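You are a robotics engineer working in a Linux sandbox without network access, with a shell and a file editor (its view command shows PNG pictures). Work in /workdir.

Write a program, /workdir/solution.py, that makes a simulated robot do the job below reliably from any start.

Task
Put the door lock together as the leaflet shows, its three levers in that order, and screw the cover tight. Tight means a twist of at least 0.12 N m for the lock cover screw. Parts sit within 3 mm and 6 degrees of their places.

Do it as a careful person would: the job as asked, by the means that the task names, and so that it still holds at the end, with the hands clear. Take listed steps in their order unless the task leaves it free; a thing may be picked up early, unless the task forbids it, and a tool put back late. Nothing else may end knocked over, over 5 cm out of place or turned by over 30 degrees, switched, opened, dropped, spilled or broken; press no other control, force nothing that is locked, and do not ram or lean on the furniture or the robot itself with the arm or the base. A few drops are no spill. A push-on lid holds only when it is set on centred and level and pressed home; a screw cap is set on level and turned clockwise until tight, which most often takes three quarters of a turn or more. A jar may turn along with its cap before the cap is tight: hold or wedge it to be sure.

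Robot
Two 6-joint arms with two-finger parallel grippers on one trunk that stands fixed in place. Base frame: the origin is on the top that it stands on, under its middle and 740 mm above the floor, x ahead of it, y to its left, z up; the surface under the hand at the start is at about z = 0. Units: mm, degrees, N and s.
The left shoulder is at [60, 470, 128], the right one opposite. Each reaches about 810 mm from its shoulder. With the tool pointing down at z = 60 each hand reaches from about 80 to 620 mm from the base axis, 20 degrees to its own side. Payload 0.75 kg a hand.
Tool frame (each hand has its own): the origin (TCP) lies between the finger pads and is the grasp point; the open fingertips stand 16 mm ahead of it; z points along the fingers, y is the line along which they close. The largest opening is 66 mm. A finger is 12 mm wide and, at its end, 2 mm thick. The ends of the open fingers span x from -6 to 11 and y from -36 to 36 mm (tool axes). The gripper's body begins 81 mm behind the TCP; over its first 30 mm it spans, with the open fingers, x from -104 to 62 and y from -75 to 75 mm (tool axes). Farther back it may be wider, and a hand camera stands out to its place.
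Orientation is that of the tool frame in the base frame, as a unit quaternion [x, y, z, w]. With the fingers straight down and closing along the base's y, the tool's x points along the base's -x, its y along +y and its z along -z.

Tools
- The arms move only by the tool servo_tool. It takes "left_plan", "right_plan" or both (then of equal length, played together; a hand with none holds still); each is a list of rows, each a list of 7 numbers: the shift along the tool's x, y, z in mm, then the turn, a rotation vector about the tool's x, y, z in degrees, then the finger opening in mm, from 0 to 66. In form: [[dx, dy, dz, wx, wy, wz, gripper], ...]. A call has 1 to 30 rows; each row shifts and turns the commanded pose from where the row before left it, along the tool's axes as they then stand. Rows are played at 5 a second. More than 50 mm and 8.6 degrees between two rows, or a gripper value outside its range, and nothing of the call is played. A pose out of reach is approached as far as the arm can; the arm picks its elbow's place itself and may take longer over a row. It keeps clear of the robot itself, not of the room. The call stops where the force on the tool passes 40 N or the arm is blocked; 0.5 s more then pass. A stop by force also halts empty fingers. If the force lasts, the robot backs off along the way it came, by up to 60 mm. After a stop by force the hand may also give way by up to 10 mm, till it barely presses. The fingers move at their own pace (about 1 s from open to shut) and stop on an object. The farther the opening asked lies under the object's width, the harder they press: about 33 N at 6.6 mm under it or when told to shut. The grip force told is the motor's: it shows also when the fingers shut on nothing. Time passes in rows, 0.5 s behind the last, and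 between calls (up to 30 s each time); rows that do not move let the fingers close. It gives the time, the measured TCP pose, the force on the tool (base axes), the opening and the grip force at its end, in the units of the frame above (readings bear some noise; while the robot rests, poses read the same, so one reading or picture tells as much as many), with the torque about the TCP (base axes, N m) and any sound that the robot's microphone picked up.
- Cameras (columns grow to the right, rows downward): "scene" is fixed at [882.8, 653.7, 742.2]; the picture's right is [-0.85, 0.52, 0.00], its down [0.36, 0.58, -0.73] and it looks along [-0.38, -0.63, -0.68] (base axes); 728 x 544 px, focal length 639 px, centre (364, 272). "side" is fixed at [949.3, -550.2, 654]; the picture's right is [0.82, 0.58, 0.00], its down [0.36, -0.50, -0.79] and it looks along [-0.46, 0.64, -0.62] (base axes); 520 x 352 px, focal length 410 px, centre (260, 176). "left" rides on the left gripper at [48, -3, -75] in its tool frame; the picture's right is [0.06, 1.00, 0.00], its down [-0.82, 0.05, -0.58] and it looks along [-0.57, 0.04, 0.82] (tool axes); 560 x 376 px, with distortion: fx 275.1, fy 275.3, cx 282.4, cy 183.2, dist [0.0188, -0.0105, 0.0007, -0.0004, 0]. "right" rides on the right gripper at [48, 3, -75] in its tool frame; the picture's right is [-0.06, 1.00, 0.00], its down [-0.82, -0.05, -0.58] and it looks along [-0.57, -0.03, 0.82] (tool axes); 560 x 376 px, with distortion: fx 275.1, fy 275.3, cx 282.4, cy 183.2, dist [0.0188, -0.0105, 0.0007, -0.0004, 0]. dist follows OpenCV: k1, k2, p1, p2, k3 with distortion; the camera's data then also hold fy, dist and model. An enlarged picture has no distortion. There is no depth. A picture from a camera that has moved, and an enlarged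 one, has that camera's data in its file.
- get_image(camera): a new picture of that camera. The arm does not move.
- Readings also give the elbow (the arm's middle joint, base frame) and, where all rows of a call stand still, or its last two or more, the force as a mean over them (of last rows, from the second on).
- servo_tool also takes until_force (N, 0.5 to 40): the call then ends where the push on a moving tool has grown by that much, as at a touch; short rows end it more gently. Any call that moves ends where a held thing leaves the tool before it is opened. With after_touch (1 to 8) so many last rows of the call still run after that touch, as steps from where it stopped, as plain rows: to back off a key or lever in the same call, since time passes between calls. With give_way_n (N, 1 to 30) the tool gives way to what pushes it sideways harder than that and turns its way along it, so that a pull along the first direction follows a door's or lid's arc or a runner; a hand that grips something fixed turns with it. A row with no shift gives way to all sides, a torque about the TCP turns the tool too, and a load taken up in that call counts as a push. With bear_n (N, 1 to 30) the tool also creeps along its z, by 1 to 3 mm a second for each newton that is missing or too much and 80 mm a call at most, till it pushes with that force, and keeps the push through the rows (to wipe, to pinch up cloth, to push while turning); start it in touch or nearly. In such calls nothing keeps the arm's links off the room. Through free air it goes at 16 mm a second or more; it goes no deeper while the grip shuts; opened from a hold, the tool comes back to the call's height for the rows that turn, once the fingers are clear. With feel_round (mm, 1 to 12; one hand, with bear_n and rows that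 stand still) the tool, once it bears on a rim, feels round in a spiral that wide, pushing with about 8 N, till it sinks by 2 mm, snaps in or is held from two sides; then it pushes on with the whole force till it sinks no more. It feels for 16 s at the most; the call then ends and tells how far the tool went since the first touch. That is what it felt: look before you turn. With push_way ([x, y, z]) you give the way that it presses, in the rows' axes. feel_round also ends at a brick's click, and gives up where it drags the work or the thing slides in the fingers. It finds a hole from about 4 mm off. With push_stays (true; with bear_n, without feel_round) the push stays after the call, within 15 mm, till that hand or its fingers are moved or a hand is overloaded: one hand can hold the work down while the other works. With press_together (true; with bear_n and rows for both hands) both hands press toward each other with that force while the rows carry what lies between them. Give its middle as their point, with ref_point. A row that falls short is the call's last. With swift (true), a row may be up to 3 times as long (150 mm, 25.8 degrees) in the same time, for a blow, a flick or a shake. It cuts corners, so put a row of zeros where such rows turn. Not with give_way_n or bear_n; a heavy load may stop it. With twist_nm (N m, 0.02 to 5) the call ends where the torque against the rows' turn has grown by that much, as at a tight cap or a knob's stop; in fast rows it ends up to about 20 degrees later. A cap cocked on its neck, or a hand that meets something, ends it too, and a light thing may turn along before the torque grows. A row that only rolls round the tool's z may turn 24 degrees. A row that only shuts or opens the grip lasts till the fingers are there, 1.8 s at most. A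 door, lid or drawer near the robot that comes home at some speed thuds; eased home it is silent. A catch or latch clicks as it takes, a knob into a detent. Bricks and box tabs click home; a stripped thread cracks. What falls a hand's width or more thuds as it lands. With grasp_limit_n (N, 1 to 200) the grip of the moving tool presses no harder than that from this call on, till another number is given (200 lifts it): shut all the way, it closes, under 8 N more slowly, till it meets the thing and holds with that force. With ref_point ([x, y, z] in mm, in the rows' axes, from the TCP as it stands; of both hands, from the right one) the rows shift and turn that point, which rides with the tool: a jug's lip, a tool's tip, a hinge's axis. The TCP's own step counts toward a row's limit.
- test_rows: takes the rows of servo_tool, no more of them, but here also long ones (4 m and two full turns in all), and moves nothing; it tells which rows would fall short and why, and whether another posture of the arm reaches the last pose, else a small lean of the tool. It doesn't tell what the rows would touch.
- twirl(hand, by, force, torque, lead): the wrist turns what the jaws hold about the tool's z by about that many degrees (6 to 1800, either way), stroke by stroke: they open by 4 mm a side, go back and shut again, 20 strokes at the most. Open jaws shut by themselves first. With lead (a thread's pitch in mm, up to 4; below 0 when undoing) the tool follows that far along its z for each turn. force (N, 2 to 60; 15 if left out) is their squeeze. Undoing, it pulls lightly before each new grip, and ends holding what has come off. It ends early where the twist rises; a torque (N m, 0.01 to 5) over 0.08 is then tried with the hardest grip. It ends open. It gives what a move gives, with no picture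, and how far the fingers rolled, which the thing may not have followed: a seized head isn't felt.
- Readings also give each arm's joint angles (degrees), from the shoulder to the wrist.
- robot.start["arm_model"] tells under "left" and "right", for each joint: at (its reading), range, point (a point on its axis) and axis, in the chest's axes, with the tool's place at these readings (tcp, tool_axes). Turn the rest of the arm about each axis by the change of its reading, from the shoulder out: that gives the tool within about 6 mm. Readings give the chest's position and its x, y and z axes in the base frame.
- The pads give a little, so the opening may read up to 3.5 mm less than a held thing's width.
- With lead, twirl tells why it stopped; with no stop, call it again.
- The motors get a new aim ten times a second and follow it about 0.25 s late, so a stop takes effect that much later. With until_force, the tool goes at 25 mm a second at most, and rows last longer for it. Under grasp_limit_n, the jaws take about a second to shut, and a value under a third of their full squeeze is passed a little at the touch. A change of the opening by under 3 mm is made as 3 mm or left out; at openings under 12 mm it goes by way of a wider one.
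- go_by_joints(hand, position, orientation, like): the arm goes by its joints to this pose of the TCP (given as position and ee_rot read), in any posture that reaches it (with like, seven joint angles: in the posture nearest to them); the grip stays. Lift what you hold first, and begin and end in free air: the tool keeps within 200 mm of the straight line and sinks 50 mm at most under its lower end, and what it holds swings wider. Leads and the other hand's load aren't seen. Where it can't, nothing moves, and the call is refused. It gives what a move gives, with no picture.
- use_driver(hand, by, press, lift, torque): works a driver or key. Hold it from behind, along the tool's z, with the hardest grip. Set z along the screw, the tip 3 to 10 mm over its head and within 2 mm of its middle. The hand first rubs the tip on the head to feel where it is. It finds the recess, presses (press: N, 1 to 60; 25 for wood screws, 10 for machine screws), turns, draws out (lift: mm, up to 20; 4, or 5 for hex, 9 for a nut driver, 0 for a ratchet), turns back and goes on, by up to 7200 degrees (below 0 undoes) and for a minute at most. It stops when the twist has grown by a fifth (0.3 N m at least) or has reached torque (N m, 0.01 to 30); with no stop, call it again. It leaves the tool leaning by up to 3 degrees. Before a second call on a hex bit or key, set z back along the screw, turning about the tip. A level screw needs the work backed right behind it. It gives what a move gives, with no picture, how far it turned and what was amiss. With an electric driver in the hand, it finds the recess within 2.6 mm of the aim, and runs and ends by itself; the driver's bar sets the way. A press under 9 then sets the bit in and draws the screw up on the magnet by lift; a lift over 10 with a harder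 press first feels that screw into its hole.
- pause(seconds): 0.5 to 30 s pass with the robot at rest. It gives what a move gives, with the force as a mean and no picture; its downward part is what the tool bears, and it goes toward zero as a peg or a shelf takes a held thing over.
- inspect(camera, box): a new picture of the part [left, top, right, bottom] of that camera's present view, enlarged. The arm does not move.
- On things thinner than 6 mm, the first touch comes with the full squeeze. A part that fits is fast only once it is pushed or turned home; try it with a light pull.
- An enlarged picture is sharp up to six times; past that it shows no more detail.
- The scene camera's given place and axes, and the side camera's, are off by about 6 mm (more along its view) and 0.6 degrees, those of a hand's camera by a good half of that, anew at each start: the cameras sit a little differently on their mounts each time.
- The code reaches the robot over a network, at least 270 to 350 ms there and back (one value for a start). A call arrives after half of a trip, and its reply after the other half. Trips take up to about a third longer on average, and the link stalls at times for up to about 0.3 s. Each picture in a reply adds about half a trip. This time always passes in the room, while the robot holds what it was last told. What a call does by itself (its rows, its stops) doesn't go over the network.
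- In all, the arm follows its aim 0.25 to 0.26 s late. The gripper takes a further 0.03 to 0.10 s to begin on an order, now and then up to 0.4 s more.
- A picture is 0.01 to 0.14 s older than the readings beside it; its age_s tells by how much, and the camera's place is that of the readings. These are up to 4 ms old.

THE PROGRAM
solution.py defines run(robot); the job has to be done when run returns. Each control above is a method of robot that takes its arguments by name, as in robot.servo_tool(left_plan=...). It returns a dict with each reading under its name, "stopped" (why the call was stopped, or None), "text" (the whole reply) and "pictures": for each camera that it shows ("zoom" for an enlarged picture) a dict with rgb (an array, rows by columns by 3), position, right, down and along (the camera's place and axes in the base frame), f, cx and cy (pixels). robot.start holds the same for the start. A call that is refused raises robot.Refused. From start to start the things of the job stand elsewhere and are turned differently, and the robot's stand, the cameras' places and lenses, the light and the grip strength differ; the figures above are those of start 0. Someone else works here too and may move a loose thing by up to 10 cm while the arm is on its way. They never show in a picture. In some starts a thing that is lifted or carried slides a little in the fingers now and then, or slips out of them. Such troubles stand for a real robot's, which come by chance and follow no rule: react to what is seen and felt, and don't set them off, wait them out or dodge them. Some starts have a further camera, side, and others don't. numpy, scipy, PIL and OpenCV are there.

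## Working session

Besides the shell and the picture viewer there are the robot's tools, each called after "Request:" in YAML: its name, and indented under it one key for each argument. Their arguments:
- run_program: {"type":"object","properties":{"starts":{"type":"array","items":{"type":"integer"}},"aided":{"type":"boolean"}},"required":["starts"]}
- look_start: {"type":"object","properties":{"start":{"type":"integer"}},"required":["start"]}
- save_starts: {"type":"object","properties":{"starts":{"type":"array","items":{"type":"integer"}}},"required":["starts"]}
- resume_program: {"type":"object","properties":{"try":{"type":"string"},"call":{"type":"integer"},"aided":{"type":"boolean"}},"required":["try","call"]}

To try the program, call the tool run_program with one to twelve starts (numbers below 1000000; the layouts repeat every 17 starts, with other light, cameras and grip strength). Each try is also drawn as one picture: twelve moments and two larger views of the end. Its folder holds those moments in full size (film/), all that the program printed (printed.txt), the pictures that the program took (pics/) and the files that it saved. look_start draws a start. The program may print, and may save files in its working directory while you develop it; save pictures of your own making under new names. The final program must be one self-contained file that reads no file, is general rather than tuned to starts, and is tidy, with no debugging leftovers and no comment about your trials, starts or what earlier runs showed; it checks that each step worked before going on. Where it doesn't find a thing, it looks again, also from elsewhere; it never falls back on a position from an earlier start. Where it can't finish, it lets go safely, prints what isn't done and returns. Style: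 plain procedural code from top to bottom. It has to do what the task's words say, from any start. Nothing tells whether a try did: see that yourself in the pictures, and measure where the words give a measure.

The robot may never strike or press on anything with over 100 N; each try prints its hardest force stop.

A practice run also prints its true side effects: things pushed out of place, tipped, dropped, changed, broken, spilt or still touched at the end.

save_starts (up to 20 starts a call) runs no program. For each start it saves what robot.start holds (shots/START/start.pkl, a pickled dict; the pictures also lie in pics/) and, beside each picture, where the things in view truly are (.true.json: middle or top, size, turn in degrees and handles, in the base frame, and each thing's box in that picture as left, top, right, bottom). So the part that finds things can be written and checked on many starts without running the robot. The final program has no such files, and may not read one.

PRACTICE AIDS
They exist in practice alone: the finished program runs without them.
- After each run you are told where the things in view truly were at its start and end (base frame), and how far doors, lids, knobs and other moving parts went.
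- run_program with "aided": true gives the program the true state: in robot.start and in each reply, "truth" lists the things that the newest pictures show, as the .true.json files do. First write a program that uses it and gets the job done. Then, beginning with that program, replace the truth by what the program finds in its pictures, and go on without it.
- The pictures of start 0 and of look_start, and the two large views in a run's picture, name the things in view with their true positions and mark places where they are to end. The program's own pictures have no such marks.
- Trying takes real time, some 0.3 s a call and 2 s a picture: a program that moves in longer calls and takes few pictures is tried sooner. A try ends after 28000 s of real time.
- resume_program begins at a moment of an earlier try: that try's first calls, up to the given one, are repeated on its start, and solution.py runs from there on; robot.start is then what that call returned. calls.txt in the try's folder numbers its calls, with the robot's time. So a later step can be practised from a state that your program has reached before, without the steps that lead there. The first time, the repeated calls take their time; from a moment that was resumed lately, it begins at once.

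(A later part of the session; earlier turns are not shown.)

```bash
cd /workdir && cat src/45_search.py src/50_belief.py src/60_arm.py src/70_look.py
```

```text
# ---------------------------------------------------------------- searching a level plane


def ramp(values, low, high):
    return np.clip((values - low) / (high - low), 0, 1)


def suits(colour, flat):
    """How well each cell of a flattened picture goes with a colour, from 0 to 1."""
    if colour.startswith("not "):
        return 1 - suits(colour[4:], flat)
    light, red, yellow = np.moveaxis(flat["tone"], -1, 0)
    copper = ramp(red - 0.3 * yellow, 0.1, 0.2)
    if colour == "steel":
        wide, narrow = (cv2.getStructuringElement(cv2.MORPH_ELLIPSE, (2 * round(mm / flat["grain"]) + 1,) * 2) for mm in (1.8, 0.9))
        glitter = cv2.morphologyEx(np.ascontiguousarray(light), cv2.MORPH_TOPHAT, wide) * ramp(-yellow, -0.3, -0.2)
        return cv2.morphologyEx(ramp(glitter, 0.03, 0.15), cv2.MORPH_CLOSE, narrow)
    return {"brass": ramp(yellow, 0.3, 0.46) * (1 - copper), "copper": copper, "blue": ramp(-yellow, 0.12, 0.26),
            "wood": ramp(yellow, 0.07, 0.15) * ramp(-yellow, -0.48, -0.36), "grey": ramp(-np.abs(yellow), -0.15, -0.07)}[colour]


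def cover_up(mask, view, model, T):
    for body in model["bodies"]:
        cv2.fillConvexPoly(mask, cv2.convexHull(project(view, apply(T, body)).clip(-9000, 9000).round().astype(np.int32)), 0)


def open_sight(view, others=()):
    """1 where the picture is covered neither by the hands nor by these placed models."""
    mask = np.ones(view["rgb"].shape[:2], np.float32)
    for model, T in [(model, view["pose"] @ pose) for model, pose in view["blinds"]] + list(others):
        cover_up(mask, view, model, T)
    return cv2.erode(mask, np.ones((5, 5)))


def flatten(view, middle, reach, grain, others=()):
    """The picture laid onto the level plane through middle."""
    n = int(reach / grain)
    steps = np.arange(-n, n + 1) * grain
    x, y = np.meshgrid(middle[0] + steps, middle[1] + steps)
    pixels = project(view, np.stack([x, y, np.full_like(x, middle[2])], -1))
    blur = 0.4 * grain * scale_at(view, middle)
    tone = sample(cv2.GaussianBlur(view["tone"], (0, 0), max(blur, 0.3)), pixels)
    valid = inside(view, pixels) & (sample(open_sight(view, others), pixels) > 0.99)
    valid = cv2.erode(valid.astype(np.uint8), np.ones((3, 3))) > 0
    return dict(view=view, middle=np.asarray(middle, float), n=n, grain=grain, tone=tone, valid=valid)


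def edge_maps(flat):
    """How clear an edge each cell holds, in eight directions."""
    gx, gy = (cv2.Sobel(flat["tone"], cv2.CV_32F, k, 1 - k, scale=0.25) for k in (1, 0))
    xx, xy, yy = ((a * b).sum(2) for a, b in ((gx, gx), (gx, gy), (gy, gy)))
    power, way = np.hypot(xx - yy, 2 * xy), np.arctan2(2 * xy, xx - yy)
    clear = power / (power + 0.13 ** 2) * flat["valid"]
    maps = np.array([cv2.GaussianBlur(cv2.dilate(clear * np.cos(way - k * np.pi / 4).clip(0) ** 2, np.ones((2, 2))),
                                      (0, 0), 0.7) for k in range(8)], np.float32)
    maps -= 0.6 * np.array([cv2.blur(m, (9, 9)) for m in maps])
    maps[:, ~flat["valid"]] = 0.08
    return maps


def cells_of(flat, points):
    eye = flat["view"]["pose"][:3, 3]
    cast = eye + (points - eye) * ((flat["middle"][2] - eye[2]) / (points[:, 2:] - eye[2]))
    return (cast[:, :2] - flat["middle"][:2]) / flat["grain"] + flat["n"]


def sweep(flat, name, poses, reach, keep=4, edges=True):
    """Slide a thing over the plane in each of the poses, scoring edges and colours; the best (score, pose) pairs."""
    model, r = MODELS[name], int(reach / flat["grain"])
    maps = list(edge_maps(flat)) if edges else []
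    maps += [np.where(flat["valid"], suits(colour, flat), 0.3 * edges) for colour, _ in PAINT[name]]
    maps = np.pad(np.array(maps, np.float32), ((0, 0), (r, r), (r, r)), constant_values=0.08)
    eye, found = flat["view"]["pose"][:3, 3], []
    for T in poses:
        groups = [(np.full(len(points), 8 * edges + k), cells_of(flat, apply(T, points)), 0.5 / len(PAINT[name]))
                  for k, (_, points) in enumerate(PAINT[name])]
        if edges:
            local_eye = apply(inv(T), eye)
            seen = facing(model, local_eye)
            total = np.cumsum(model["weight"][seen])
            seen = seen[np.unique(np.searchsorted(total, (np.arange(220) + 0.5) / 220 * total[-1]))]
            seen = seen[~hidden(model, model["points"][seen], local_eye)]
            cells = cells_of(flat, apply(T, model["points"][seen]))
            run = cells_of(flat, apply(T, model["points"][seen] + 0.1 * model["along"][seen])) - cells
            groups.append((np.round(np.arctan2(run[:, 0], -run[:, 1]) / (np.pi / 8)).astype(int) % 8, cells + 0.5, 1))
        score = np.zeros((2 * r + 1, 2 * r + 1), np.float32)
        for layers, cells, share in groups:
            part = np.zeros_like(score)
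            for k, (i, j) in zip(layers.tolist(), cells.round().astype(int).clip(0, 2 * flat["n"]).tolist()):
                part += maps[k, j:j + 2 * r + 1, i:i + 2 * r + 1]
            score += part * (share / max(len(layers), 1))
        for _ in range(keep if not edges else 2):
            _, best, _, (i, j) = cv2.minMaxLoc(score)
            found.append((best, shift((i - r) * flat["grain"], (j - r) * flat["grain"], 0) @ T))
            cv2.circle(score, (i, j), 6, -9, -1)
    return distinct(found, keep, 5 * flat["grain"], 14 if edges else 360)


def distinct(found, keep, mm, degrees):
    out = []
    for item in sorted(found, key=lambda item: -item[0]):
        if not any(norm(item[1][:3, 3] - other[1][:3, 3]) < mm and near(item[1], other[1], mm, degrees) for other in out):
            out.append(item)
            if len(out) == keep:
                break
    return out


def painted(name, T, view):
    """How well the picture's colours go with a thing at T, from 0 to 1."""
    if name in SCREWS:
        return 1.0
    flat, shares = flatten(view, apply(T, MIDDLES[name]), 1.3 * SIZES[name] + 15, max(SIZES[name] / 60, 0.45)), []
    for colour, points in PAINT[name]:
        points = apply(T, points)[inside(view, project(view, apply(T, points)))]
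        if len(points):
            shares.append(sample(suits(colour, flat), cells_of(flat, points)).mean())
    return float(np.mean(shares)) if shares else 0.0


def gleam(name, T, view):
    """How well a screw's outline at T holds the glitter around it, from 0 to 1."""
    flat = flatten(view, apply(T, MIDDLES[name]), 20, 0.3)
    mask = np.zeros(flat["valid"].shape, np.uint8)
    for body in MODELS[name]["bodies"]:
        cv2.fillConvexPoly(mask, cv2.convexHull(cells_of(flat, apply(T, body)).round().astype(np.int32)), 1)
    away, glitter = 0.3 * cv2.distanceTransform(1 - mask, cv2.DIST_L2, 3), suits("steel", flat) * flat["valid"]
    area = max((mask * flat["valid"]).sum(), 0.6 * mask.sum(), 1)
    return float(np.clip((glitter[away == 0].sum() - glitter[(away > 0.7) & (away < 6)].sum()) / area, 0, 1))
# ---------------------------------------------------------------- the arms' geometry

HANDS = ("left", "right")
TIP = shift(3.5, 0, 16)
LIMITS = np.array([[-170, -100, 5, -170, -100, -172], [170, 66, 174, 170, 122, 172]])
UPPER, FORE, WRIST = (60, 0, 300), 300, 199.7

now = {}          # the robot, its last reading and the covariance of all that is believed
state = {}        # believed poses of things and cameras, and the arms' joint errors
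slots = {}        # where each entry of state sits in the covariance
carrier = {}      # the hand or thing that a thing rides on; its pose is then in that frame
shoulder, joints, opening = {}, {}, {}
command, bias, doubt = {}, {}, {}    # per joint: its present aim, the middle of its dead band and that middle's variance


class Trouble(Exception):
    """A step did not go as it should."""


def links(hand, q):
    """Frames of the elbow, the wrist and the point between the fingertips."""
    elbow = shoulder[hand] @ rz(q[0]) @ ry(q[1]) @ shift(*UPPER) @ ry(q[2])
    wrist = elbow @ shift(0, 0, FORE) @ rz(q[3]) @ ry(q[4])
    return elbow, wrist, wrist @ shift(0, 0, WRIST) @ rz(q[5]) @ TIP


def solve(hand, T):
    """The joint angles, elbow up, that put the fingertips at T, or at each pose of a stack; nan beyond reach."""
    T = inv(shoulder[hand]) @ T @ inv(TIP)
    x, y, z = np.moveaxis(T[..., :3, 3] - WRIST * T[..., :3, 2], -1, 0)
    upper, span, crook = norm(UPPER), np.sqrt(x * x + y * y + z * z), np.arctan2(UPPER[0], UPPER[2])
    span = np.where((span > 60) & (span < upper + FORE), span, np.nan)
    pitch = np.arctan2(np.hypot(x, y), z) - np.arccos((upper ** 2 + span ** 2 - FORE ** 2) / (2 * upper * span))
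    bend, yaw = np.arccos((span ** 2 - upper ** 2 - FORE ** 2) / (2 * upper * FORE)), np.arctan2(y, x)
    c, s, u, v = np.cos(pitch + bend), np.sin(pitch + bend), np.cos(yaw), np.sin(yaw)
    M = np.moveaxis(np.array([[c * u, c * v, -s], [-v, u, 0 * u], [s * u, s * v, c]]), (0, 1), (-2, -1)) @ T[..., :3, :3]
    return np.degrees(np.stack([yaw, pitch - crook, bend + crook, np.arctan2(M[..., 1, 2], M[..., 0, 2]),
                                np.arccos(M[..., 2, 2].clip(-1, 1)), np.arctan2(M[..., 2, 1], -M[..., 2, 0])], -1))


def sag(q):
    """How far each joint's command lies from where gravity lets it rest."""
    upper, fore = np.sin(np.radians(q[1] + 11)), np.sin(np.radians(q[1] + q[2]))
    tool = np.sin(np.radians(q[1] + q[2] + q[4] * np.cos(np.radians(q[3]))))
    return np.array([0, -1.45 * upper - 0.45 * fore - 0.4 * tool, -0.55 * fore - 0.4 * tool, 0, -0.4 * tool, 0])


def joint_errors(hand, q, s=state):
    steady, flex, passing = s[hand].reshape(3, 6)
    return steady + flex * sag(q) + passing


def tip(hand, s=state):
    return links(hand, joints[hand] + joint_errors(hand, joints[hand], s))[2]


def readings_for(hand, T):
    """What the joints have to read for the fingertips to be truly at T, or nearly so at the end of their reach."""
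    inward = unit(shoulder[hand][:3, 3] - apply(T, (0, 0, -WRIST)))
    for mm in range(0, 30, 3):
        q = solve(hand, shift(*inward * mm) @ T)
        if q[2] > 20:
            return q - joint_errors(hand, q - joint_errors(hand, q))
    raise Trouble("the %s hand cannot reach that far" % hand)


def place(name, s=state):
    """The pose of a hand, camera or thing in the base frame."""
    if name is None:
        return np.eye(4)
    return tip(name, s) if name in HANDS else place(carrier.get(name), s) @ s[name]


def chain(name):
    return [] if name is None else [name] + chain(carrier.get(name))


def believe(name, value, spread, on=None):
    """Start afresh on one entry; spread is a list of standard deviations or a covariance."""
    spread = np.asarray(spread, float)
    if name not in slots:
        slots[name] = len(now["cov"]) + np.arange(len(spread))
        now["cov"] = np.pad(now["cov"], (0, len(spread)))
    now["cov"][slots[name]] = now["cov"][:, slots[name]] = 0
    state[name], carrier[name] = value, on
    loosen(name, spread)


def loosen(name, spread):
    spread = np.asarray(spread, float)
    now["cov"][np.ix_(slots[name], slots[name])] += spread if spread.ndim == 2 else np.diag(spread ** 2)


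def forget(name):
    state.pop(name, None)
    carrier.pop(name, None)
    now["home"].discard(name)


def stepped(value, step):
    return nudged(value, step) if value.ndim == 2 else value + step


def slopes(function, names, s=state):
    """How the pose function(s) moves with every believed number."""
    H, base = np.zeros((6, len(now["cov"]))), function(s)
    for name in set(names):
        for column, step in zip(slots[name], 0.01 * np.eye(len(slots[name]))):
            H[:, column] = gap(base, function({**s, name: stepped(s[name], step)})) * 100
    return H


def spread_of(name, within=None):
    """The covariance of a pose relative to another frame, in the base axes."""
    outer = place(within)
    H = slopes(lambda s: outer @ inv(place(within, s)) @ place(name, s), chain(name) + chain(within))
    return H @ now["cov"] @ H.T


def hand_over(name, to):
    """Let a thing ride on another frame from now on."""
    def relative(s):
        return inv(place(to, s)) @ place(name, s)
    H = slopes(relative, chain(name) + chain(to))
    rows = H @ now["cov"]
    now["cov"][slots[name]], now["cov"][:, slots[name]] = rows, rows.T
    now["cov"][np.ix_(slots[name], slots[name])] = rows @ H.T
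    state[name], carrier[name] = relative(state), to


def learn(function, names, measured, info):
    """Take in that the pose function(state) was measured, with this information matrix."""
    cov, start = now["cov"], dict(state)
    change = np.zeros(len(cov))
    for _ in range(3):
        H = slopes(function, names)
        gain = cov @ H.T @ np.linalg.solve(np.eye(6) + info @ H @ cov @ H.T, info)
        last, change = change, gain @ (gap(function(state), measured) + H @ change)
        state.update({name: stepped(value, change[slots[name]]) for name, value in start.items()})
        if np.abs(change - last).max() < 1:
            break
    cov = cov - gain @ H @ cov
    now["cov"] = (cov + cov.T) / 2
# ---------------------------------------------------------------- moving the arms

FRICTION = np.array([0.17, 0.75, 0.5, 0.16, 0.22, 0.32])
SCATTER = np.array([0.07, 0.15, 0.25, 0.17, 0.17, 0.25])
PASSING = np.array([0.1, 0.12, 0.12, 0.2, 0.2, 0.2])
MOUNTS = {"left": (47.9, -2.78, -75.1, -28.03, -26.46, 83.61), "right": (47.95, 2.76, -75.2, -26.84, -28.51, 90.22)}


def read_tip(reading, hand):
    return frame(Rotation.from_quat(reading[hand + "_ee_rot"]).as_matrix(), reading[hand + "_position"]) @ TIP


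def take_reading(reading):
    now["reading"] = reading
    for hand in HANDS:
        q = solve(hand, read_tip(reading, hand))
        if np.isnan(q).any():
            q = np.delete(reading[hand + "_joint angles"], 2) * ((-1, 1, 1, -1, 1, -1) if hand == "left" else 1)
        kept = np.exp(-max(norm(q - joints.get(hand, q)) - 0.2, 0) / 60)
        passing = slots[hand][12:]
        now["cov"][passing] *= kept
        now["cov"][:, passing] *= kept
        now["cov"][passing, passing] += (1 - kept ** 2) * PASSING ** 2
        state[hand] = state[hand] * np.repeat([1, 1, kept], 6)
        joints[hand] = q
    return reading


def wake(robot):
    for table in (now, state, slots, carrier, joints):
        table.clear()
    now.update(robot=robot, cov=np.zeros((0, 0)), cast={}, lenses={}, witnesses=set(),
               missed={}, mistaken={}, fumbles={}, home=set(), tight=set())
    chest = frame(Rotation.from_matrix(np.transpose(robot.start["chest axes"])).as_matrix(), robot.start["chest position"])
    for hand, side in zip(HANDS, (1, -1)):
        shoulder[hand] = shift(*chest[:3, 3].round()) @ rz(round(heading(chest[:3, 0]))) @ shift(60, 470 * side, 0)
        opening[hand], bias[hand] = 66, np.zeros(6)
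        believe(hand, np.zeros(18), np.r_[1, 1, 1, 3, 3, 3, np.full(6, 0.6), PASSING])
    take_reading(robot.start)
    for hand in HANDS:
        lose_track(hand)
    for camera, picture in robot.start["pictures"].items():
        view = view_of(picture)
        pose, tone = view["pose"], view["tone"].reshape(-1, 3)
        now["lenses"][camera] = {key: view[key] for key in ("f", "centre", "size")}
        now["cast"][camera] = np.median(tone[(np.abs(tone[:, 2] - 0.03) < 0.13) & (tone[:, 0] > 4.6)], axis=0) * (0, 1, 1)
        if camera in HANDS:
            mount = inv(TIP) @ nudged(np.eye(4), np.array(MOUNTS[camera]))
            believe(camera + " camera", mount, (4, 3, 4, 0.35, 0.35, 0.35), on=camera)
        else:
            sight = np.r_[12 * pose[:3, 2], 0, 0, 0]
            believe(camera + " camera", pose, np.outer(sight, sight) + inv(stiffness(6, 0.6)))


def row(A, B, width):
    step = inv(A @ inv(TIP)) @ B @ inv(TIP)
    return np.r_[step[:3, 3], turn_of(step), width].round(6).tolist()


def between(A, B, mm, degrees):
    """Poses in even steps from A, which is left out, to B."""
    step = gap(A, B)
    n = int(max(1, np.ceil(norm(step[:3]) / mm), np.ceil(norm(step[3:]) / degrees)))
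    return [nudged(A, step * k / n) for k in range(1, n + 1)]


def lose_track(hand):
    """After a call that chose its own way, the joints are taken to rest in the middle of their dead bands."""
    command[hand], doubt[hand] = joints[hand] + sag(joints[hand]) + bias[hand], np.ones(6)


def send(hand, aims, rest=1, degrees=8.3):
    """Play the rows that take the joints' aims through these values."""
    poses = [links(hand, command[hand])[2]]
    for aim in aims:
        poses += between(poses[-1], links(hand, aim)[2], 44, degrees)
    rows = [row(A, B, opening[hand]) for A, B in zip(poses, poses[1:] + poses[-1:] * rest)]
    for first in range(0, len(rows), 30):
        reading = take_reading(now["robot"].servo_tool(**{hand + "_plan": rows[first:first + 30]}))
        if reading["stopped"]:
            lose_track(hand)
            raise Trouble("the %s arm was stopped: %s" % (hand, reading["stopped"]))
    command[hand] = aims[-1] if len(aims) else command[hand]
    return reading


def lead_of(hand):
    """How far each joint's aim lies ahead of the joint, gravity apart."""
    return command[hand] - joints[hand] - sag(joints[hand]) - bias[hand]


def play(hand, path, width=None, rest=1, free=True):
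    """Lead the joint readings along the path, making up for sag and for the friction of joints that turn round."""
    opening[hand] = opening[hand] if width is None else width
    start = anchor = joints[hand]
    lead, aims = lead_of(hand).clip(-FRICTION, FRICTION), []
    for q in path:
        going = np.abs(q - anchor) > 0.03
        lead = np.where(going, np.sign(q - anchor) * FRICTION, lead)
        anchor = np.where(going, q, anchor)
        aims.append(q + sag(q) + bias[hand] + lead)
    reading = send(hand, aims, rest)
    if free and aims:
        doubt[hand] = doubt[hand] + (0.3 * SCATTER) ** 2 + (0.01 * norm(anchor - start)) ** 2
        gain = np.where(anchor != start, doubt[hand] / (doubt[hand] + SCATTER ** 2), 0)
        bias[hand], doubt[hand] = bias[hand] + gain * (lead_of(hand) - lead), doubt[hand] * (1 - gain)
    return reading


def glide(hand, T, mm=25, **options):
    """Go straight to T, this many mm a row."""
    return play(hand, [readings_for(hand, pose) for pose in between(tip(hand), T, mm, max(mm / 4, 3))], **options)


def joint_path(hand, start, end):
    for n in itertools.count(max(1, int(np.abs(end - start).max() / 8))):
        path = np.linspace(start, end, n + 1)
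        poses = [links(hand, q)[2] for q in path]
        if all(near(A, B, 34, 7.6) for A, B in zip(poses, poses[1:])):
            return list(path[1:])


def settle(hand, T, across, height, degrees=1.0, tries=8, free=True):
    """The joints stick and slip: go for T again until the fingertips are there within these bounds."""
    for left in range(tries, -1, -1):
        off = gap(tip(hand), T)
        ease = 1 if left > tries / 2 else 1.5
        if norm(off[:2]) < across * ease and abs(off[2]) < height * ease and norm(off[3:]) < degrees * ease:
            return True
        if left:
            glide(hand, T, 10, free=free)
    return False


def relax(hand):
    """Stop pressing: aim each joint at where it is."""
    send(hand, [joints[hand] + sag(joints[hand]) + bias[hand]])


def set_fingers(hand, width, rest=2):
    return play(hand, [], width, rest)[hand + "_gripper_width"]
# ---------------------------------------------------------------- looking


def width_of(hand):
    return round(max(now["reading"][hand + "_gripper_width"], 0) * 2) / 2


def lens(camera):
    """The camera's whole view, as believed, without a picture."""
    return dict(now["lenses"][camera], pose=place(camera + " camera"))


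def zoom(camera, points, margin=0.0):
    """An enlarged picture that holds these points and margin mm around them."""
    full, points = lens(camera), np.reshape(points, (-1, 3))
    pixels = project(full, points).clip(0, full["size"])
    border = margin * scale_at(full, points.mean(0))
    half = np.clip(((np.ptp(pixels, axis=0) + 2 * border) / full["size"]).max(), 1 / 6, 1) * full["size"] / 2
    middle = np.clip((pixels.min(0) + pixels.max(0)) / 2, half, full["size"] - half)
    corners = [int(v) for v in np.r_[middle - half, middle + half].round()]
    view = view_of(now["robot"].inspect(camera=camera, box=corners)["pictures"]["zoom"])
    view["camera"] = camera
    view["tone"] -= now["cast"][camera]
    return refresh(view)


def refresh(view):
    """Bring the view's pose, and the hands that may cover it, up to what is now believed."""
    view["pose"] = place(view["camera"] + " camera")
    view["blinds"] = [(silhouette(width_of(hand), hand == view["camera"]), inv(view["pose"]) @ tip(hand)) for hand in HANDS]
    return view


def corners_of(name, T=None):
    return apply(place(name) if T is None else T, MODELS[name]["corners"])


def radius_of(name):
    return norm(MODELS[name]["corners"], axis=1).max()


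def things():
    return [name for name in MODELS if name in state]


def closed():
    return "cover" in now["home"]


def whole(name):
    """What has moved when this thing is not where it was."""
    return "case" if name == "cover" and closed() else name


def over(name, point):
    """Whether a point is over the plate of a board, the case or the cover."""
    return name in state and bool((np.abs(apply(inv(place(name)), point)[:2]) < MODELS[name]["boxes"][0][1][:2]).all())


def lift_of(name):
    """How far a thing's lowest corner is above the bench, a board or the closed case."""
    point, plates = apply(place(name), MIDDLES[name]), FURNITURE[:3] + ["cover"] * closed()
    tops = [place(plate)[2, 3] + MODELS[plate]["boxes"][0][1][2] for plate in plates if over(plate, point)]
    return corners_of(name)[:, 2].min() - max(tops, default=0)


def neighbours(name, T=None):
    """The other things close enough to hide some of this one, were it at T with all that rides on it."""
    T = place(name) if T is None else T
    poses = {other: T @ state[other] if carrier[other] == name else place(other)
             for other in things() if other not in (name, "leaflet") and not (closed() and other in PARTS[:7])}
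    return [(dict(MODELS[other], margin=0.5) if carrier[other] in HANDS else MODELS[other], pose)
            for other, pose in poses.items() if norm(pose[:2, 3] - T[:2, 3]) < radius_of(name) + radius_of(other) + 30]


def accept(name, view, T, info):
    """Enter the pose at which a view shows a thing; one that is far from the belief has been moved."""
    camera, eye = view["camera"] + " camera", view["pose"]
    depth = np.r_[T[:3, 3] - eye[:3, 3], 0, 0, 0] * (0.004 + 0.25 / SIZES[name])
    flaws = (np.outer(depth, depth) + inv(stiffness(0.06, max(0.15, 10 / SIZES[name])))) * (400 if name == "leaflet" else 1)
    info, step = np.linalg.solve(np.eye(6) + info @ flaws, info), gap(place(name), T)
    surprise = step @ np.linalg.solve(np.eye(6) + info @ spread_of(name, camera), info @ step)
    if surprise > 30:
        loosen(whole(name), adrift(whole(name), norm(step[:3]) + 0.3, norm(step[3:]) + 0.3))
    learn(lambda s: eye @ inv(place(camera, s)) @ place(name, s), chain(name) + chain(camera), T, info)
    # A small thing's distance is hard to see, but a loose one rests on what is under it.
    if SIZES[name] < 20 and view["camera"] in HANDS and carrier[name] is None and abs(lift_of(name)) < 3:
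        learn(lambda s: s[name], [name], shift(0, 0, -lift_of(name)) @ state[name], np.diag([0, 0, 3, 0, 0, 0]))
    refresh(view)
    return surprise


def match(name, view, T, cov, others):
    """The best fit of a thing whose pose is known to this covariance: support, edge length, pose and information."""
    model, radius = MODELS[name], radius_of(name)
    prior = inv(4 * cov + inv(stiffness(0.5, 0.5)))
    sight = unit(T[:3, 3] - view["pose"][:3, 3])
    across, turning = np.trace(cov[:3, :3]) - sight @ cov[:3, :3] @ sight, np.sqrt(np.trace(cov[3:, 3:]))
    doubt = 2.5 * np.hypot(np.sqrt(max(across, 0)), np.radians(turning) * radius / 2)
    grain = float(np.clip(radius / 50, 0.35, 1.5))
    starts = [(T, float(np.clip(doubt / 2, grain / 2, 2 * grain)))]
    starts += [(T, grain / 2)] if doubt > 3 * grain else []
    if doubt > 3 * grain:
        middle, stride = apply(T, model["points"].mean(0)), np.degrees(2.5 * grain / radius)
        count = int(min(2.5 * np.sqrt(cov[5, 5]), 24) / stride + 0.5)
        reach = min(doubt, 45)
        poses = [nudged(T, np.r_[0, 0, 0, 0, 0, k * stride]) for k in range(-count, count + 1)]
        flat = flatten(view, middle, 1.3 * radius + reach, grain)
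        starts += [(pose, 2 * grain) for _, pose in sweep(flat, name, poses, reach, keep=3)]
    fits = [fit_thing(name, pose, view, prior, spread, others, T) for pose, spread in starts]
    return max(fits, key=lambda item: item[0] + 0.02 * (item is fits[0]))


def observe(name, view, least=0.5, astray=np.zeros(6)):
    """Bring a thing's pose up to date from a view, allowing for it to be astray. Tells whether the view shows it."""
    name = "cover" if name == "case" and closed() and view["camera"] in HANDS else name
    cov = spread_of(name, view["camera"] + " camera") + np.diag(np.square(astray))
    share, length, T, info = match(name, view, place(name), cov, neighbours(name))
    if share < least or length < max(min(120, 4 * SIZES[name]), min(20, 1.5 * SIZES[name]) * scale_at(view, T[:3, 3])):
        return False
    accept(name, view, T, info)
    return True


def look_at(camera, name, least=0.5, astray=np.zeros(6)):
    margin = 4 + 2.5 * np.sqrt(np.trace(spread_of(name, camera + " camera")[:3, :3]) + astray[0] ** 2)
    return observe(name, zoom(camera, corners_of(name), min(margin, 50)), least, astray)


def adrift(name, mm, degrees):
    """How far a thing may be astray; furniture stays level."""
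    return np.repeat([mm, degrees], 3) * ((1, 1, 0, 0, 0, 1) if name in FURNITURE else 1)


def calibrate_fingers(hand):
    """Find where the hand's camera sits relative to its fingertips."""
    camera = hand + " camera"
    for width in (66, 30):
        set_fingers(hand, width, 5)
        model = fingers(width_of(hand))
        view = zoom(hand, apply(tip(hand), [(0, y, -8) for y in (-width / 2, width / 2)]), 19)
        view.update(pose=state[camera], blinds=[])
        grid = itertools.product((-8, -4, 0, 4, 8), (-4, 0, 4), (-4, 4)) if width == 66 else [(0, 0, 0)]
        fits = [fit(model, shift(*start), view, stiffness(6, 0.5), 2 if width == 66 else 0.7, anchor=np.eye(4))
                for start in grid]
        T, info = max(fits, key=lambda item: support(model, item[0], view, slack=2)[0])
        if support(model, T, view)[0] > 0.4:
            learn(lambda s: view["pose"] @ inv(s[camera]), [camera], T, info)
    set_fingers(hand, 66)
```

```bash
cd /workdir && cat src/72_find.py src/75_paths.py src/78_locate.py src/80_grips.py
```

```text
# ---------------------------------------------------------------- finding things

SURE, LIKELY = 0.68, {"leaflet": 0.5, "parts board": 0.36, "tool board": 0.36, "case": 0.45}
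HEIGHTS = {"case": 25, "parts board": 9, "tool board": 9, "leaflet": 0}


def lying(name, point, attitude, yaw):
    """A thing in this attitude with its middle over the point."""
    if name in HEIGHTS:
        return shift(*point[:2], 0) @ rz(yaw)
    return shift(*point) @ rz(yaw) @ attitude @ shift(*-MIDDLES[name])


def known_parts(name):
    """The placed models of the things that may be mistaken for this one."""
    return [(MODELS[other], place(other)) for other in things() if other not in FURNITURE[:3] and name not in chain(other)
            and not (closed() and other in PARTS[:8])]


def riders_of(name, T):
    return [(MODELS[other], T @ state[other]) for other in things() if carrier[other] == name]


def spots(name, view, middle, reach):
    """Places within reach of middle that look most like the thing, the best first."""
    if name == "leaflet":
        return [np.array([middle[0], y, 0]) for y in (0, 80, -80, 160, -160)]
    middle, grain = np.r_[middle[:2], HEIGHTS.get(name, 13)], float(np.clip(SIZES[name] / 20, 1.2, 6))
    flat = flatten(view, middle, reach + SIZES[name], grain, known_parts(name))
    poses = [lying(name, middle, ATTITUDES[name][0][0], yaw) for yaw in range(0, 360, 20 if name in SCREWS else 10)]
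    found = sweep(flat, name, poses, reach, 40, False)
    points = [(score, shift(*apply(T, MIDDLES[name])[:2], middle[2])) for score, T in found]
    points = [T[:3, 3] for _, T in distinct(points, 10 if SIZES[name] < 16 else 6, 8 + 0.3 * SIZES[name], 1)]
    higher = [on_plane(view, project(view, point), 50 if closed() else 36) for point in points]
    return [high if name not in HEIGHTS and over("case", high) else low for low, high in zip(points, higher)]


def height_of(name, T):
    """How far a thing at T is above the bench, the furniture or the closed case."""
    grounds = [other for other in FURNITURE[:3] + ["cover"] * closed() if other in state]
    return room(MODELS[name], T, [(MODELS[other], place(other), radius_of(other)) for other in grounds])


def rested(name, T, eye):
    """T slid down the line of sight until the thing rests."""
    ray = unit(apply(T, MIDDLES[name]) - eye)
    T = shift(*ray * (60 - corners_of(name, T)[:, 2].min()) / ray[2]) @ T
    for _ in range(9):
        T = shift(*ray * height_of(name, T)) @ T
    return T


def rated(name, view, T, spread, prior):
    """Fit a thing from T: its score, pose and information."""
    share, length, T, info = fit_thing(name, T, view, prior, spread, neighbours(name, T), T)
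    boundless = dict(view, blinds=[], centre=view["centre"] + 5000, size=view["size"] + 10000)
    full = edge_geometry(MODELS[name], T, boundless, showing(MODELS[name], T, boundless, riders_of(name, T)))[3].sum()
    score = share * (0.4 + 0.6 * painted(name, T, view)) * min(1, 0.3 + length / max(full, 1))
    if SIZES[name] < 16:
        score -= 0.12 * (over("case", T[:3, 3]) and not closed())
        score -= any(apart(MODELS[name], T, *other, 0) < -2.5 for other in known_parts(name))
    return score, T, info


def first_spread(name, resting):
    return np.array((25, 25, 0.2, 0.05, 0.05, 8) if name in FURNITURE else (8, 8, 1 if resting else 4, 15, 15, 15))


def search(name, view, point, attitudes):
    """The best fit of a thing near the point, in any of these attitudes and at any turn."""
    size, eye = SIZES[name], view["pose"][:3, 3]
    grain, reach = float(np.clip(size / 36, 0.45, 3.5)), min(8 + 0.35 * size, 45)
    flat = flatten(view, point, 1.15 * size + reach, grain, known_parts(name))
    yaws = np.arange(76, 105, 4) if name == "leaflet" else np.arange(0, 360, max(np.degrees(3 * grain / size), 4))
    if name == "case" and closed():
        yaws = yaws[np.abs(wrap(yaws - heading(place(name)[:3, 0]))) < 80]
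    poses = [lying(name, point, attitude, yaw) for attitude in attitudes for yaw in yaws]
    loose, firm = (np.diag(1.0 / first_spread(name, resting) ** 2) for resting in (False, True))
    starts = [T if name in HEIGHTS else rested(name, T, eye) for _, T in sweep(flat, name, poses, reach, 14 if name in SCREWS else 6)]
    best = max((rated(name, view, T, 2 * grain, loose) for T in starts), key=lambda item: item[0])
    resting = best if name in HEIGHTS else rated(name, view, rested(name, best[1], eye), grain, firm)
    return resting if resting[0] > best[0] - 0.08 or height_of(name, best[1]) < -2 else best


def find_with(name, camera, middle, reach):
    """Look for a thing around middle with one camera, and enter it if it is there."""
    size, results = SIZES[name], []
    wide = zoom(camera, np.r_[middle[:2], HEIGHTS.get(name, 13)] + fence(reach, reach, 0), size if name == "leaflet" else size / 2)
    points = [point for point in spots(name, wide, middle, reach)
              if not any(norm(point[:2] - other[:2]) < 12 for other in now["mistaken"].get(name, []))]
    for point in points:
        view = wide if name == "leaflet" else zoom(camera, point, 14 + 1.35 * size)
        results.append((*search(name, view, point, ATTITUDES[name][0]), view, point))
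        if results[-1][0] > SURE:
            break
    results.sort(key=lambda item: -item[0])
    for *_, view, point in results[:3]:
        if len(ATTITUDES[name]) > 1 and max(item[0] for item in results) < SURE:
            results.append((*search(name, view, point, ATTITUDES[name][1]), view, point))
    score, T, info, view, _ = max(results, key=lambda item: item[0], default=(0,) * 5)
    if score < LIKELY.get(name, 0.55):
        return False
    enter(name, view, T, info)
    return True


def enter(name, view, T, info):
    believe(name, T, first_spread(name, False))
    accept(name, view, T, info)


def zones_for(name):
    """The middles of the bench's quarters, the one where the thing is expected first."""
    if name == "leaflet":
        return [np.array([180, 0, 0])]
    side = 0 if name == "case" else 1 if name in ("tool board", "driver", "cover", *SCREWS) else -1
    return [np.array([475, y, 0]) for y in sorted((-270, 0, 300), key=lambda y: abs(y - 280 * side))]


def fixed_cameras():
    return [camera for camera in now["lenses"] if camera not in HANDS]


def find_from_afar(name, zones):
    return any(find_with(name, camera, middle, 190) for middle in zones for camera in fixed_cameras())
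# ---------------------------------------------------------------- keeping clear


def load_of(hand):
    return next((name for name in things() if carrier[name] == hand), None)


def surroundings(*left_out):
    """The placed models of everything that does not ride on a hand."""
    return [(MODELS[name], place(name), radius_of(name)) for name in things()
            if name not in left_out and carrier[name] not in HANDS]


def other_hand(hand):
    return HANDS[hand == "left"]


def partner(hand):
    """The other hand as an obstacle."""
    return [(gripper(66), tip(other_hand(hand)), 220)]


def room(model, T, scene, far=30.0):
    """The gap between a placed model and the bench or anything in the scene."""
    corners = apply(T, model["corners"])
    low, high = corners.min(0), corners.max(0)
    far = min(far, low[2])
    for other, pose, radius in scene:
        if (pose[:3, 3] + radius + max(far, 0) > low).all() and (pose[:3, 3] - radius - max(far, 0) < high).all():
            far = apart(model, T, other, pose, far)
    return far


def arm_room(hand, q):
    """The gap between the arm's links and the leaflet, the one thing tall enough to meet them."""
    if "leaflet" not in state:
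        return 100.0
    elbow, wrist, fingertips = links(hand, q)
    knots = [shoulder[hand][:3, 3], elbow[:3, 3], wrist[:3, 3], apply(fingertips, (0, 0, -150))]
    points = apply(inv(place("leaflet")), np.vstack([np.linspace(a, b, 16) for a, b in zip(knots, knots[1:])]))
    edges = MODELS["leaflet"]["points"][::2]
    return np.sqrt(((points[:, None] - edges) ** 2).sum(2).min()) - 40


def strain(hand, T):
    """0 for a pose that the arm holds with ease, rising to 1 at the limits of its reach and joints."""
    q = solve(hand, T) - state[hand][:6]
    margin = np.minimum(q - LIMITS[0], LIMITS[1] - q).min(-1)
    return np.nan_to_num(np.max([0 * margin, (58 - q[..., 2]) / 32, 1 - margin / 12, (32 - q[..., 4]) / 18], axis=0), nan=9)


def raised(q, degrees):
    return q + np.array([0, -1, 0.2, 0, 0.8, 0]) * degrees


def travel(hand, T, width=None):
    """Go to T by the joints, as high above the things as it takes."""
    goal = readings_for(hand, T)
    scene, load = surroundings() + partner(hand), load_of(hand)
    model = gripper(round(max(width or opening[hand], width_of(hand))))

    def free(q):
        pose = links(hand, q + joint_errors(hand, q))[2]
        least = room(model, pose, scene)
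        return room(MODELS[load], pose @ state[load], scene, least) if load else least

    needed, best = min(free(joints[hand]) - 1, free(goal) - 1, 20), None
    for lift in (0, 4, 8, 14, 22, 32):
        knots = [joints[hand], raised(joints[hand], lift), raised(goal, lift), goal] if lift else [joints[hand], goal]
        path = [q for a, b in zip(knots, knots[1:]) for q in joint_path(hand, a, b)]
        least = min(map(free, path))
        if best is None or least > best[0]:
            best = least, path
        if least >= needed:
            break
    play(hand, best[1], width)


def park(hand):
    now["witnesses"].discard(hand)
    T = shift(330, 560 * np.sign(shoulder[hand][1, 3]), 200) @ DOWN
    if not near(tip(hand), T, 30, 15):
        travel(hand, T)


def make_way_for(hand):
    park(other_hand(hand))


def nearer_hand(point):
    return min(HANDS, key=lambda hand: norm(point[:2] - shoulder[hand][:2, 3]))


def facing_pose(hand, point, lean, roll, veer=0.0):
    """The hand at the point, leaning outward from its shoulder and rolled about its own axis."""
    return shift(*point) @ rz(heading(point - shoulder[hand][:3, 3]) + veer) @ ry(-lean) @ rz(roll) @ DOWN


def lookout(hand, point, distance, lean=0):
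    """A free pose from which the hand's camera sees the point between the open fingers, from about that far and that lean."""
    scene, choices, other = surroundings(), [], inv(tip(other_hand(hand)))
    marks = apply(other, point + dots(0, 0, 1) * [[0], [10], [20]])
    for farther, leant, (roll, veer) in itertools.product((0, 30, 70, 120), range(0, 50, 8),
                                                          ((0, 0), (-40, 0), (40, 0), (180, 0), (0, -25), (0, 25))):
        sight = apply(shift(*state[hand + " camera"][:3, 3]) @ ry(-20), (0, 0, distance + farther))
        T = facing_pose(hand, point, leant, roll, veer) @ shift(*-sight)
        cost = strain(hand, T)
        if cost < 0.8:
            cost += 3 * hidden(silhouette(20, False), marks, (other @ T @ state[hand + " camera"])[:3, 3], 3).mean()
            choices.append((cost + abs(leant - lean) / 30 + farther / 40 + (abs(roll) + abs(veer)) / 60, T))
    for _, T in sorted(choices, key=lambda item: item[0]):
        if (room(gripper(66), T, scene) >= 24 and room(gripper(66), T, partner(hand), 60) >= 60
                and arm_room(hand, readings_for(hand, T)) > 5):
            return T
    raise Trouble("the %s hand finds no place to look from" % hand)


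def call_witness(hand, point):
    """Have the other hand's camera watch from the side what this hand does at the point."""
    other = other_hand(hand)
    if other not in now["witnesses"]:
        with contextlib.suppress(Trouble):
            travel(other, lookout(other, point, 320, 40), 66)
            now["witnesses"].add(other)
# ---------------------------------------------------------------- looking until a thing is found


def look_over(point, distance=230, lean=0, hand=None):
    """Bring a hand's camera, the nearer one's if none is named, over a point."""
    hand = hand or nearer_hand(point)
    make_way_for(hand)
    travel(hand, lookout(hand, point, distance, lean), None if load_of(hand) else 66)
    return hand


def look_at_furniture(camera, point, reach):
    """See anew the boards and the case, which slide easily, where they come within reach of a point."""
    for name in FURNITURE[:3]:
        if name in state and depth_in(MODELS[name]["solids"][:1], apply(inv(place(name)), (*point[:2], 5))) > -reach:
            look_at(camera, name, LIKELY[name], adrift(name, 4, 2))


def find_in_seat(name, camera, point):
    """Whether a thing that was lost near its seat is in it."""
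    base = BASES.get(name)
    if base not in state or norm((place(base) @ SEATS[name])[:2, 3] - point[:2]) > 40:
        return False
    for sunk in (0, 2.4, 4.8) if name in SCREWS else (0,):
        believe(name, shift(0, 0, -sunk) @ SEATS[name], (1, 1, 1, 3, 3, 3), on=base)
        if look_at(camera, name, 0.45 if name == "driver" else 0.6) and judge(name):
            return True
    forget(name)
    return False


def find_from_close_by(name, point, reach):
    try:
        hand = look_over(np.r_[point[:2], 15], 330 if name in FURNITURE else 230)
    except Trouble:
        return False
    if name not in FURNITURE:
        look_at_furniture(hand, point, 60)
    return find_in_seat(name, hand, point) or find_with(name, hand, point, reach)


def comb(name, zones):
    return any(find_from_close_by(name, zone + (x, y, 0), 110) for zone in zones for x in (-70, 80) for y in (-85, 85))


def locate(name):
    """Find a thing that is unknown or was missed: around its last place, then all over the bench, from afar and from close by."""
    if name in state and name not in now["missed"]:
        return
    last, zones = now["missed"].pop(name, None), zones_for(name)
    if name not in FURNITURE:
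        forget(name)
    if last is not None:
        if find_from_close_by(name, last, 125):
            return
        now["mistaken"].setdefault(name, []).append(last)
    for hand in HANDS:
        park(hand)
    if not find_from_afar(name, zones if last is None else [last] + zones) and not comb(name, zones):
        now["missed"][name], now["mistaken"][name] = zones[0] if last is None else last, []
        raise Trouble("the %s is nowhere to be seen" % name)


def survey():
    """Calibrate the hands' cameras and learn where everything lies; what stays hidden is sought again when its turn comes."""
    for hand in HANDS:
        park(hand)
        calibrate_fingers(hand)
    for name in FURNITURE:
        if name not in state:
            find_from_afar(name, zones_for(name))
    locate("tool board")
    believe("driver", SEATS["driver"], (1, 1, 1, 3, 3, 3), on="tool board")
    now["home"].add("driver")
    loose = ["cover", *LEVERS[::-1], "dead bolt", "latch", "follower", "spring", *SCREWS]
    for name in loose:
        if name not in state:
            find_from_afar(name, zones_for(name)[:1])
    for name in ("tool board", "case", "parts board"):
        locate(name)
        look_at(look_over(place(name)[:3, 3] + 20 * UP), name, 0.36)
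    for name in loose:
        if name in SCREWS and name in state and not look_at(look_over(place(name)[:3, 3]), name, 0.55, adrift(name, 3, 10)):
            forget(name)
        if name not in state:
            comb(name, zones_for(name)[:1])
    return True
# ---------------------------------------------------------------- ways to hold a thing, and its seat in the case


def pinches(points, spins, width, depths, leans=range(-50, 51, 10), cost=0.0):
    """Rows of (pose of the fingertips on the thing, its width there, cost); a deep grip is better than a shallow one."""
    return [(shift(*point) @ spin @ ry(lean) @ rz(flip) @ DOWN @ shift(0, 0, depth), width, cost + (max(depths) - depth) / 6)
            for point, spin, lean, flip, depth in itertools.product(points, spins, leans, (0, 180), depths)]


def around(axis, step=15):
    return [axis(a) for a in range(0, 360, step)]


ROUND = range(-180, 180, 10)
GRIPS = {
    "latch": pinches(dots((-12, -4, 6), 0, 4.6), around(rx, 180), 8.1, (-0.5, 1, 2.5), ROUND)
    + pinches(dots((-12, -4, 6), 0, 4.6), [rx(90), rx(-90)], 9.3, (0.5, 2)),
    "follower": pinches([(0, 0, 12)], around(rz), 16.1, (0, 2, 4))
    + pinches([(0, 0, 7.8)], [rz(90)], 32, (1.5, 3), ROUND, 1.0) + pinches([(0, 0, 3)], [rx(180)], 14.1, (1.5,), cost=0.5)
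    + pinches([(0, 0, 10.9)], [T @ ry(a) @ shift(-4.5, 0, 0) for T in around(rz) for a in (45, 55, 65, 80)], 16.1, (0.5,), [0], 1.0),
    "spring": pinches([(0, 0, 0)], around(rx, 10), 9.8, (1, 2.2)),
    "dead bolt": pinches(dots((-36, -33), 0, 9), [rx(0)], 21.8, (0, 1.5)) + pinches([(-52, 0, 7)], [rx(0)], 21.8, (0, 3), cost=0.8)
    + pinches([(-38, 0, 6.2)], around(rx, 180), 21.8, (0, 3), ROUND, 0.6) + pinches([(-38, 0, 6.2)], [rx(90), rx(-90)], 12.5, (0, 4)),
    **dict.fromkeys(LEVERS, pinches(dots((-10, -2), 0, 1.5), around(rx, 180), 20.2, (2.5, 3.5), ROUND)
                    + pinches(dots((-10, -2), 0, 1.5), around(rx, 180), 20.2, (0.2, 1.1), ROUND, 1.5)
                    + pinches([(5, 0, 1.5)], [rx(90), rx(-90)], 3, (0, 3))),
    "cover": pinches([(2, 2, 9)], around(rz), 22.2, (0, 2, 4)),
    **dict.fromkeys(SCREWS, pinches([(0, 0, 11.8)], around(rz, 10), 9, (0.7, 1.7, 2.7), range(0, 121, 8))
                    + pinches([(0, 0, 4.3)], around(rz, 10), 4.7, (1.3,), (64, 76, 88, 100, 125, 140, 155), 0.5)
                    + pinches([(0, 0, 7)], [T @ rx(-76) for T in around(rz, 10)], 15, (2.4,), (-15, 0, 15), 1.0)),
    "driver": [(T @ shift(TIP[0, 3], 0, 0), *rest) for T, *rest in pinches([(0, 0, 72)], around(rz, 180), 32.2, (8,), [0])]
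    + pinches([(0, 0, 72)], around(rz), 33.3, (4,), range(20, 91, 10), 1.0),
    "case": pinches(dots((-58, -30, 0, 30, 58), (-45.5, 45.5), 40), [rz(0)], 3, (4, 7), range(-40, 41, 10))
    + pinches(dots(71.5, (-30, 0, 30), 40), [rz(90)], 3, (4, 7), range(-40, 41, 10))}
GRIPS = {name: tuple(map(np.array, zip(*rows))) for name, rows in GRIPS.items()}

FROM_BEHIND = np.where(np.arange(len(GRIPS["driver"][0])) < 4, 0, np.inf)

PARTS = ["latch", "follower", "spring", "dead bolt", *LEVERS, "cover", *SCREWS]
SEATS = {"latch": shift(-32.4, 27, FLOOR + 0.7), "follower": shift(2, 2, FLOOR) @ rz(45.5), "spring": shift(36.9, 27.1, FLOOR + 4.9),
         "dead bolt": shift(-26, -26, FLOOR), **{name: shift(-5, -26, FLOOR + 3 + 3 * k) for k, name in enumerate(LEVERS)},
         "cover": shift(0, 0, WALL + 0.2), **{name: shift(x, y, 41) for name, (x, y) in zip(SCREWS, SCREW_HOLES)},
         "driver": shift(60, 75, 9.5) @ rz(90)}
BASES = {**dict.fromkeys(PARTS, "case"), "driver": "tool board"}
ALIKE = {"follower": around(rz, 180), "spring": [a @ b for a in around(rz, 180) for b in around(rx, 10)],
         **dict.fromkeys(SCREWS + ["driver"], around(rz, 10))}
# How high above its seat a part may be let go, and by how much it may be rolled on its way in.
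DROPS = {"spring": (2.5, 3.5, 4.5), "dead bolt": (0, 1.5, 3, 4.5), **dict(zip(LEVERS, ((5, 6.5, 8), (2, 3.5, 5), (0, 1.5, 2.5, 3.5, 4.5))))}
ROLLS = {"latch": (0, -4, 4), "dead bolt": (0, -4, 4), **dict.fromkeys(LEVERS, (0, -5, 5))}


def rough_grips(name):
    """Level pinches across a thing just as it lies, for when none of its proper grips can be had."""
    T, rows = place(name), []
    skin, middle = apply(T, MODELS[name]["skin"]), apply(T, GRIPS[name][0][:, :3, 3].mean(0))
    for yaw, aside, height in itertools.product(range(0, 180, 15), (0, -3, 3), (0.8, 3)):
        base = shift(*middle[:2], skin[:, 2].min() + height) @ rz(yaw) @ shift(aside, 0, 0)
        x, y, z = apply(inv(base), skin).T
        across = y[(np.abs(x) < 7) & (z > 0)]
        if len(across) and np.ptp(across) < 45:
            spins = [inv(T) @ base @ shift(0, (across.min() + across.max()) / 2, 0) @ ry(lean) @ shift(0, 0, abs(lean) / 12)
                     for lean in (0, -15, 15, -30, 30)]
            rows += pinches([(0, 0, 0)], spins, np.ptp(across), (0,), [0], np.ptp(across) / 4 + abs(aside) / 4 + height / 4)
    return tuple(map(np.array, zip(*rows)))


def slant(T):
    """The cost of a hand that leans, above all sideways or with its camera low."""
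    lean, side = np.degrees(np.arccos((-T[..., 2, 2]).clip(-1, 1))), np.degrees(np.arcsin(np.abs(T[..., 2, 1]).clip(0, 1)))
    return np.where(lean < 58, (lean / 40) ** 3 + np.minimum((side / 7) ** 2, side / 12) + T[..., 2, 0].clip(None, 0) ** 2, np.inf)


def relief(points):
    """The height of what stands on the bench around these points, the case and the leaflet apart."""
    heights = np.zeros((400, 250), np.uint8)
    bodies = [apply(place(name), body) for name in things() if not set(chain(name)) & {"case", "leaflet", *HANDS}
              for body in MODELS[name]["bodies"]]
    for body in sorted(bodies, key=lambda body: body[:, 2].max()):
        cv2.fillConvexPoly(heights, cv2.convexHull((body[:, :2] / 4 + (0, 200)).round().astype(np.int32)), body[:, 2].max())
    cells = np.nan_to_num(points[..., :2] / 4 + (0, 200)).round().astype(int).clip(0, (249, 399))
    return cv2.dilate(heights, np.ones((7, 7)))[cells[..., 1], cells[..., 0]]


def body_room(T):
    """The gap between the corners of the gripper's body and the bench, the leaflet or the things that stand about."""
    points = np.vstack([BODY, fence(83, 75, -97) - (25, 0, 0)]) @ np.swapaxes(T[..., :3, :3], -1, -2) + T[..., None, :3, 3]
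    gaps = points[..., 2] - (relief(points) - 10.0).clip(0)
    if "leaflet" in state:
        gaps = np.minimum(gaps, -depth_in(MODELS["leaflet"]["solids"], apply(inv(place("leaflet")), points)))
    return gaps.min(-1)


def effort(hand, T):
    """The cost of holding the hand at T, or at each pose of a stack."""
    hard = strain(hand, T)
    return np.where((hard < 0.85) & (body_room(T) > 12), 4 * hard ** 2, np.inf) + slant(T)


def seatings(name):
    """The poses, in its base's frame, in which a thing may be brought to its seat."""
    return np.array([SEATS[name] @ rx(roll) @ alike for roll in ROLLS.get(name, [0]) for alike in ALIKE.get(name, [np.eye(4)])])


def around_seat(name):
    """A thing's base with the parts that go in before it, in the base's frame."""
    before = PARTS[:PARTS.index(name)] if name in PARTS else []
    return [(MODELS[other], SEATS.get(other, np.eye(4)), radius_of(other)) for other in [BASES[name]] + before]


def drop_for(name, seating, grip, width):
    """How high above its seat a part in this grip is best let go, and the cost of the fingers' want of room there."""
    scene, choices = around_seat(name), []
    for drop in DROPS.get(name, [0]):
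        free = room(gripper(round(width + 1.5)), shift(0, 0, drop) @ seating @ grip, scene, 2.5)
        choices.append((tightness(free) + drop / 8, drop))
        if free >= 2.5:
            break
    return min(choices)


def tightness(free, wanted=2.5):
    return np.inf if free < 0.1 else max(wanted - free, 0) ** 2 / 4


@functools.cache
def seatable(name):
    """Rows of (grip, pose of the fingertips in the base's frame, cost) that bring a thing to its seat."""
    poses, widths, _ = GRIPS[name]
    known, out = {}, []
    for seating in seatings(name):
        tips = seating @ poses
        for k in np.flatnonzero((tips[:, 2, 2] < -0.55) & (np.abs(tips[:, 2, 1]) < 0.088)):
            key = tuple(tips[k].round(1).flat)
            if key not in known:
                cost, drop = drop_for(name, seating, poses[k], widths[k]) if fits_between(name, poses[k], widths[k]) else (np.inf, 0)
                known[key] = shift(0, 0, drop) @ tips[k], cost
            if known[key][1] < np.inf:
                out.append((k, *known[key]))
    return tuple(map(np.array, zip(*out)))


def fits_between(name, pose, width):
    """Whether the fingers touch the thing only where they are meant to."""
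    return name == "spring" or apart(fingers(round(width + 1, 1)), pose, MODELS[name], np.eye(4), 1) > 0
```

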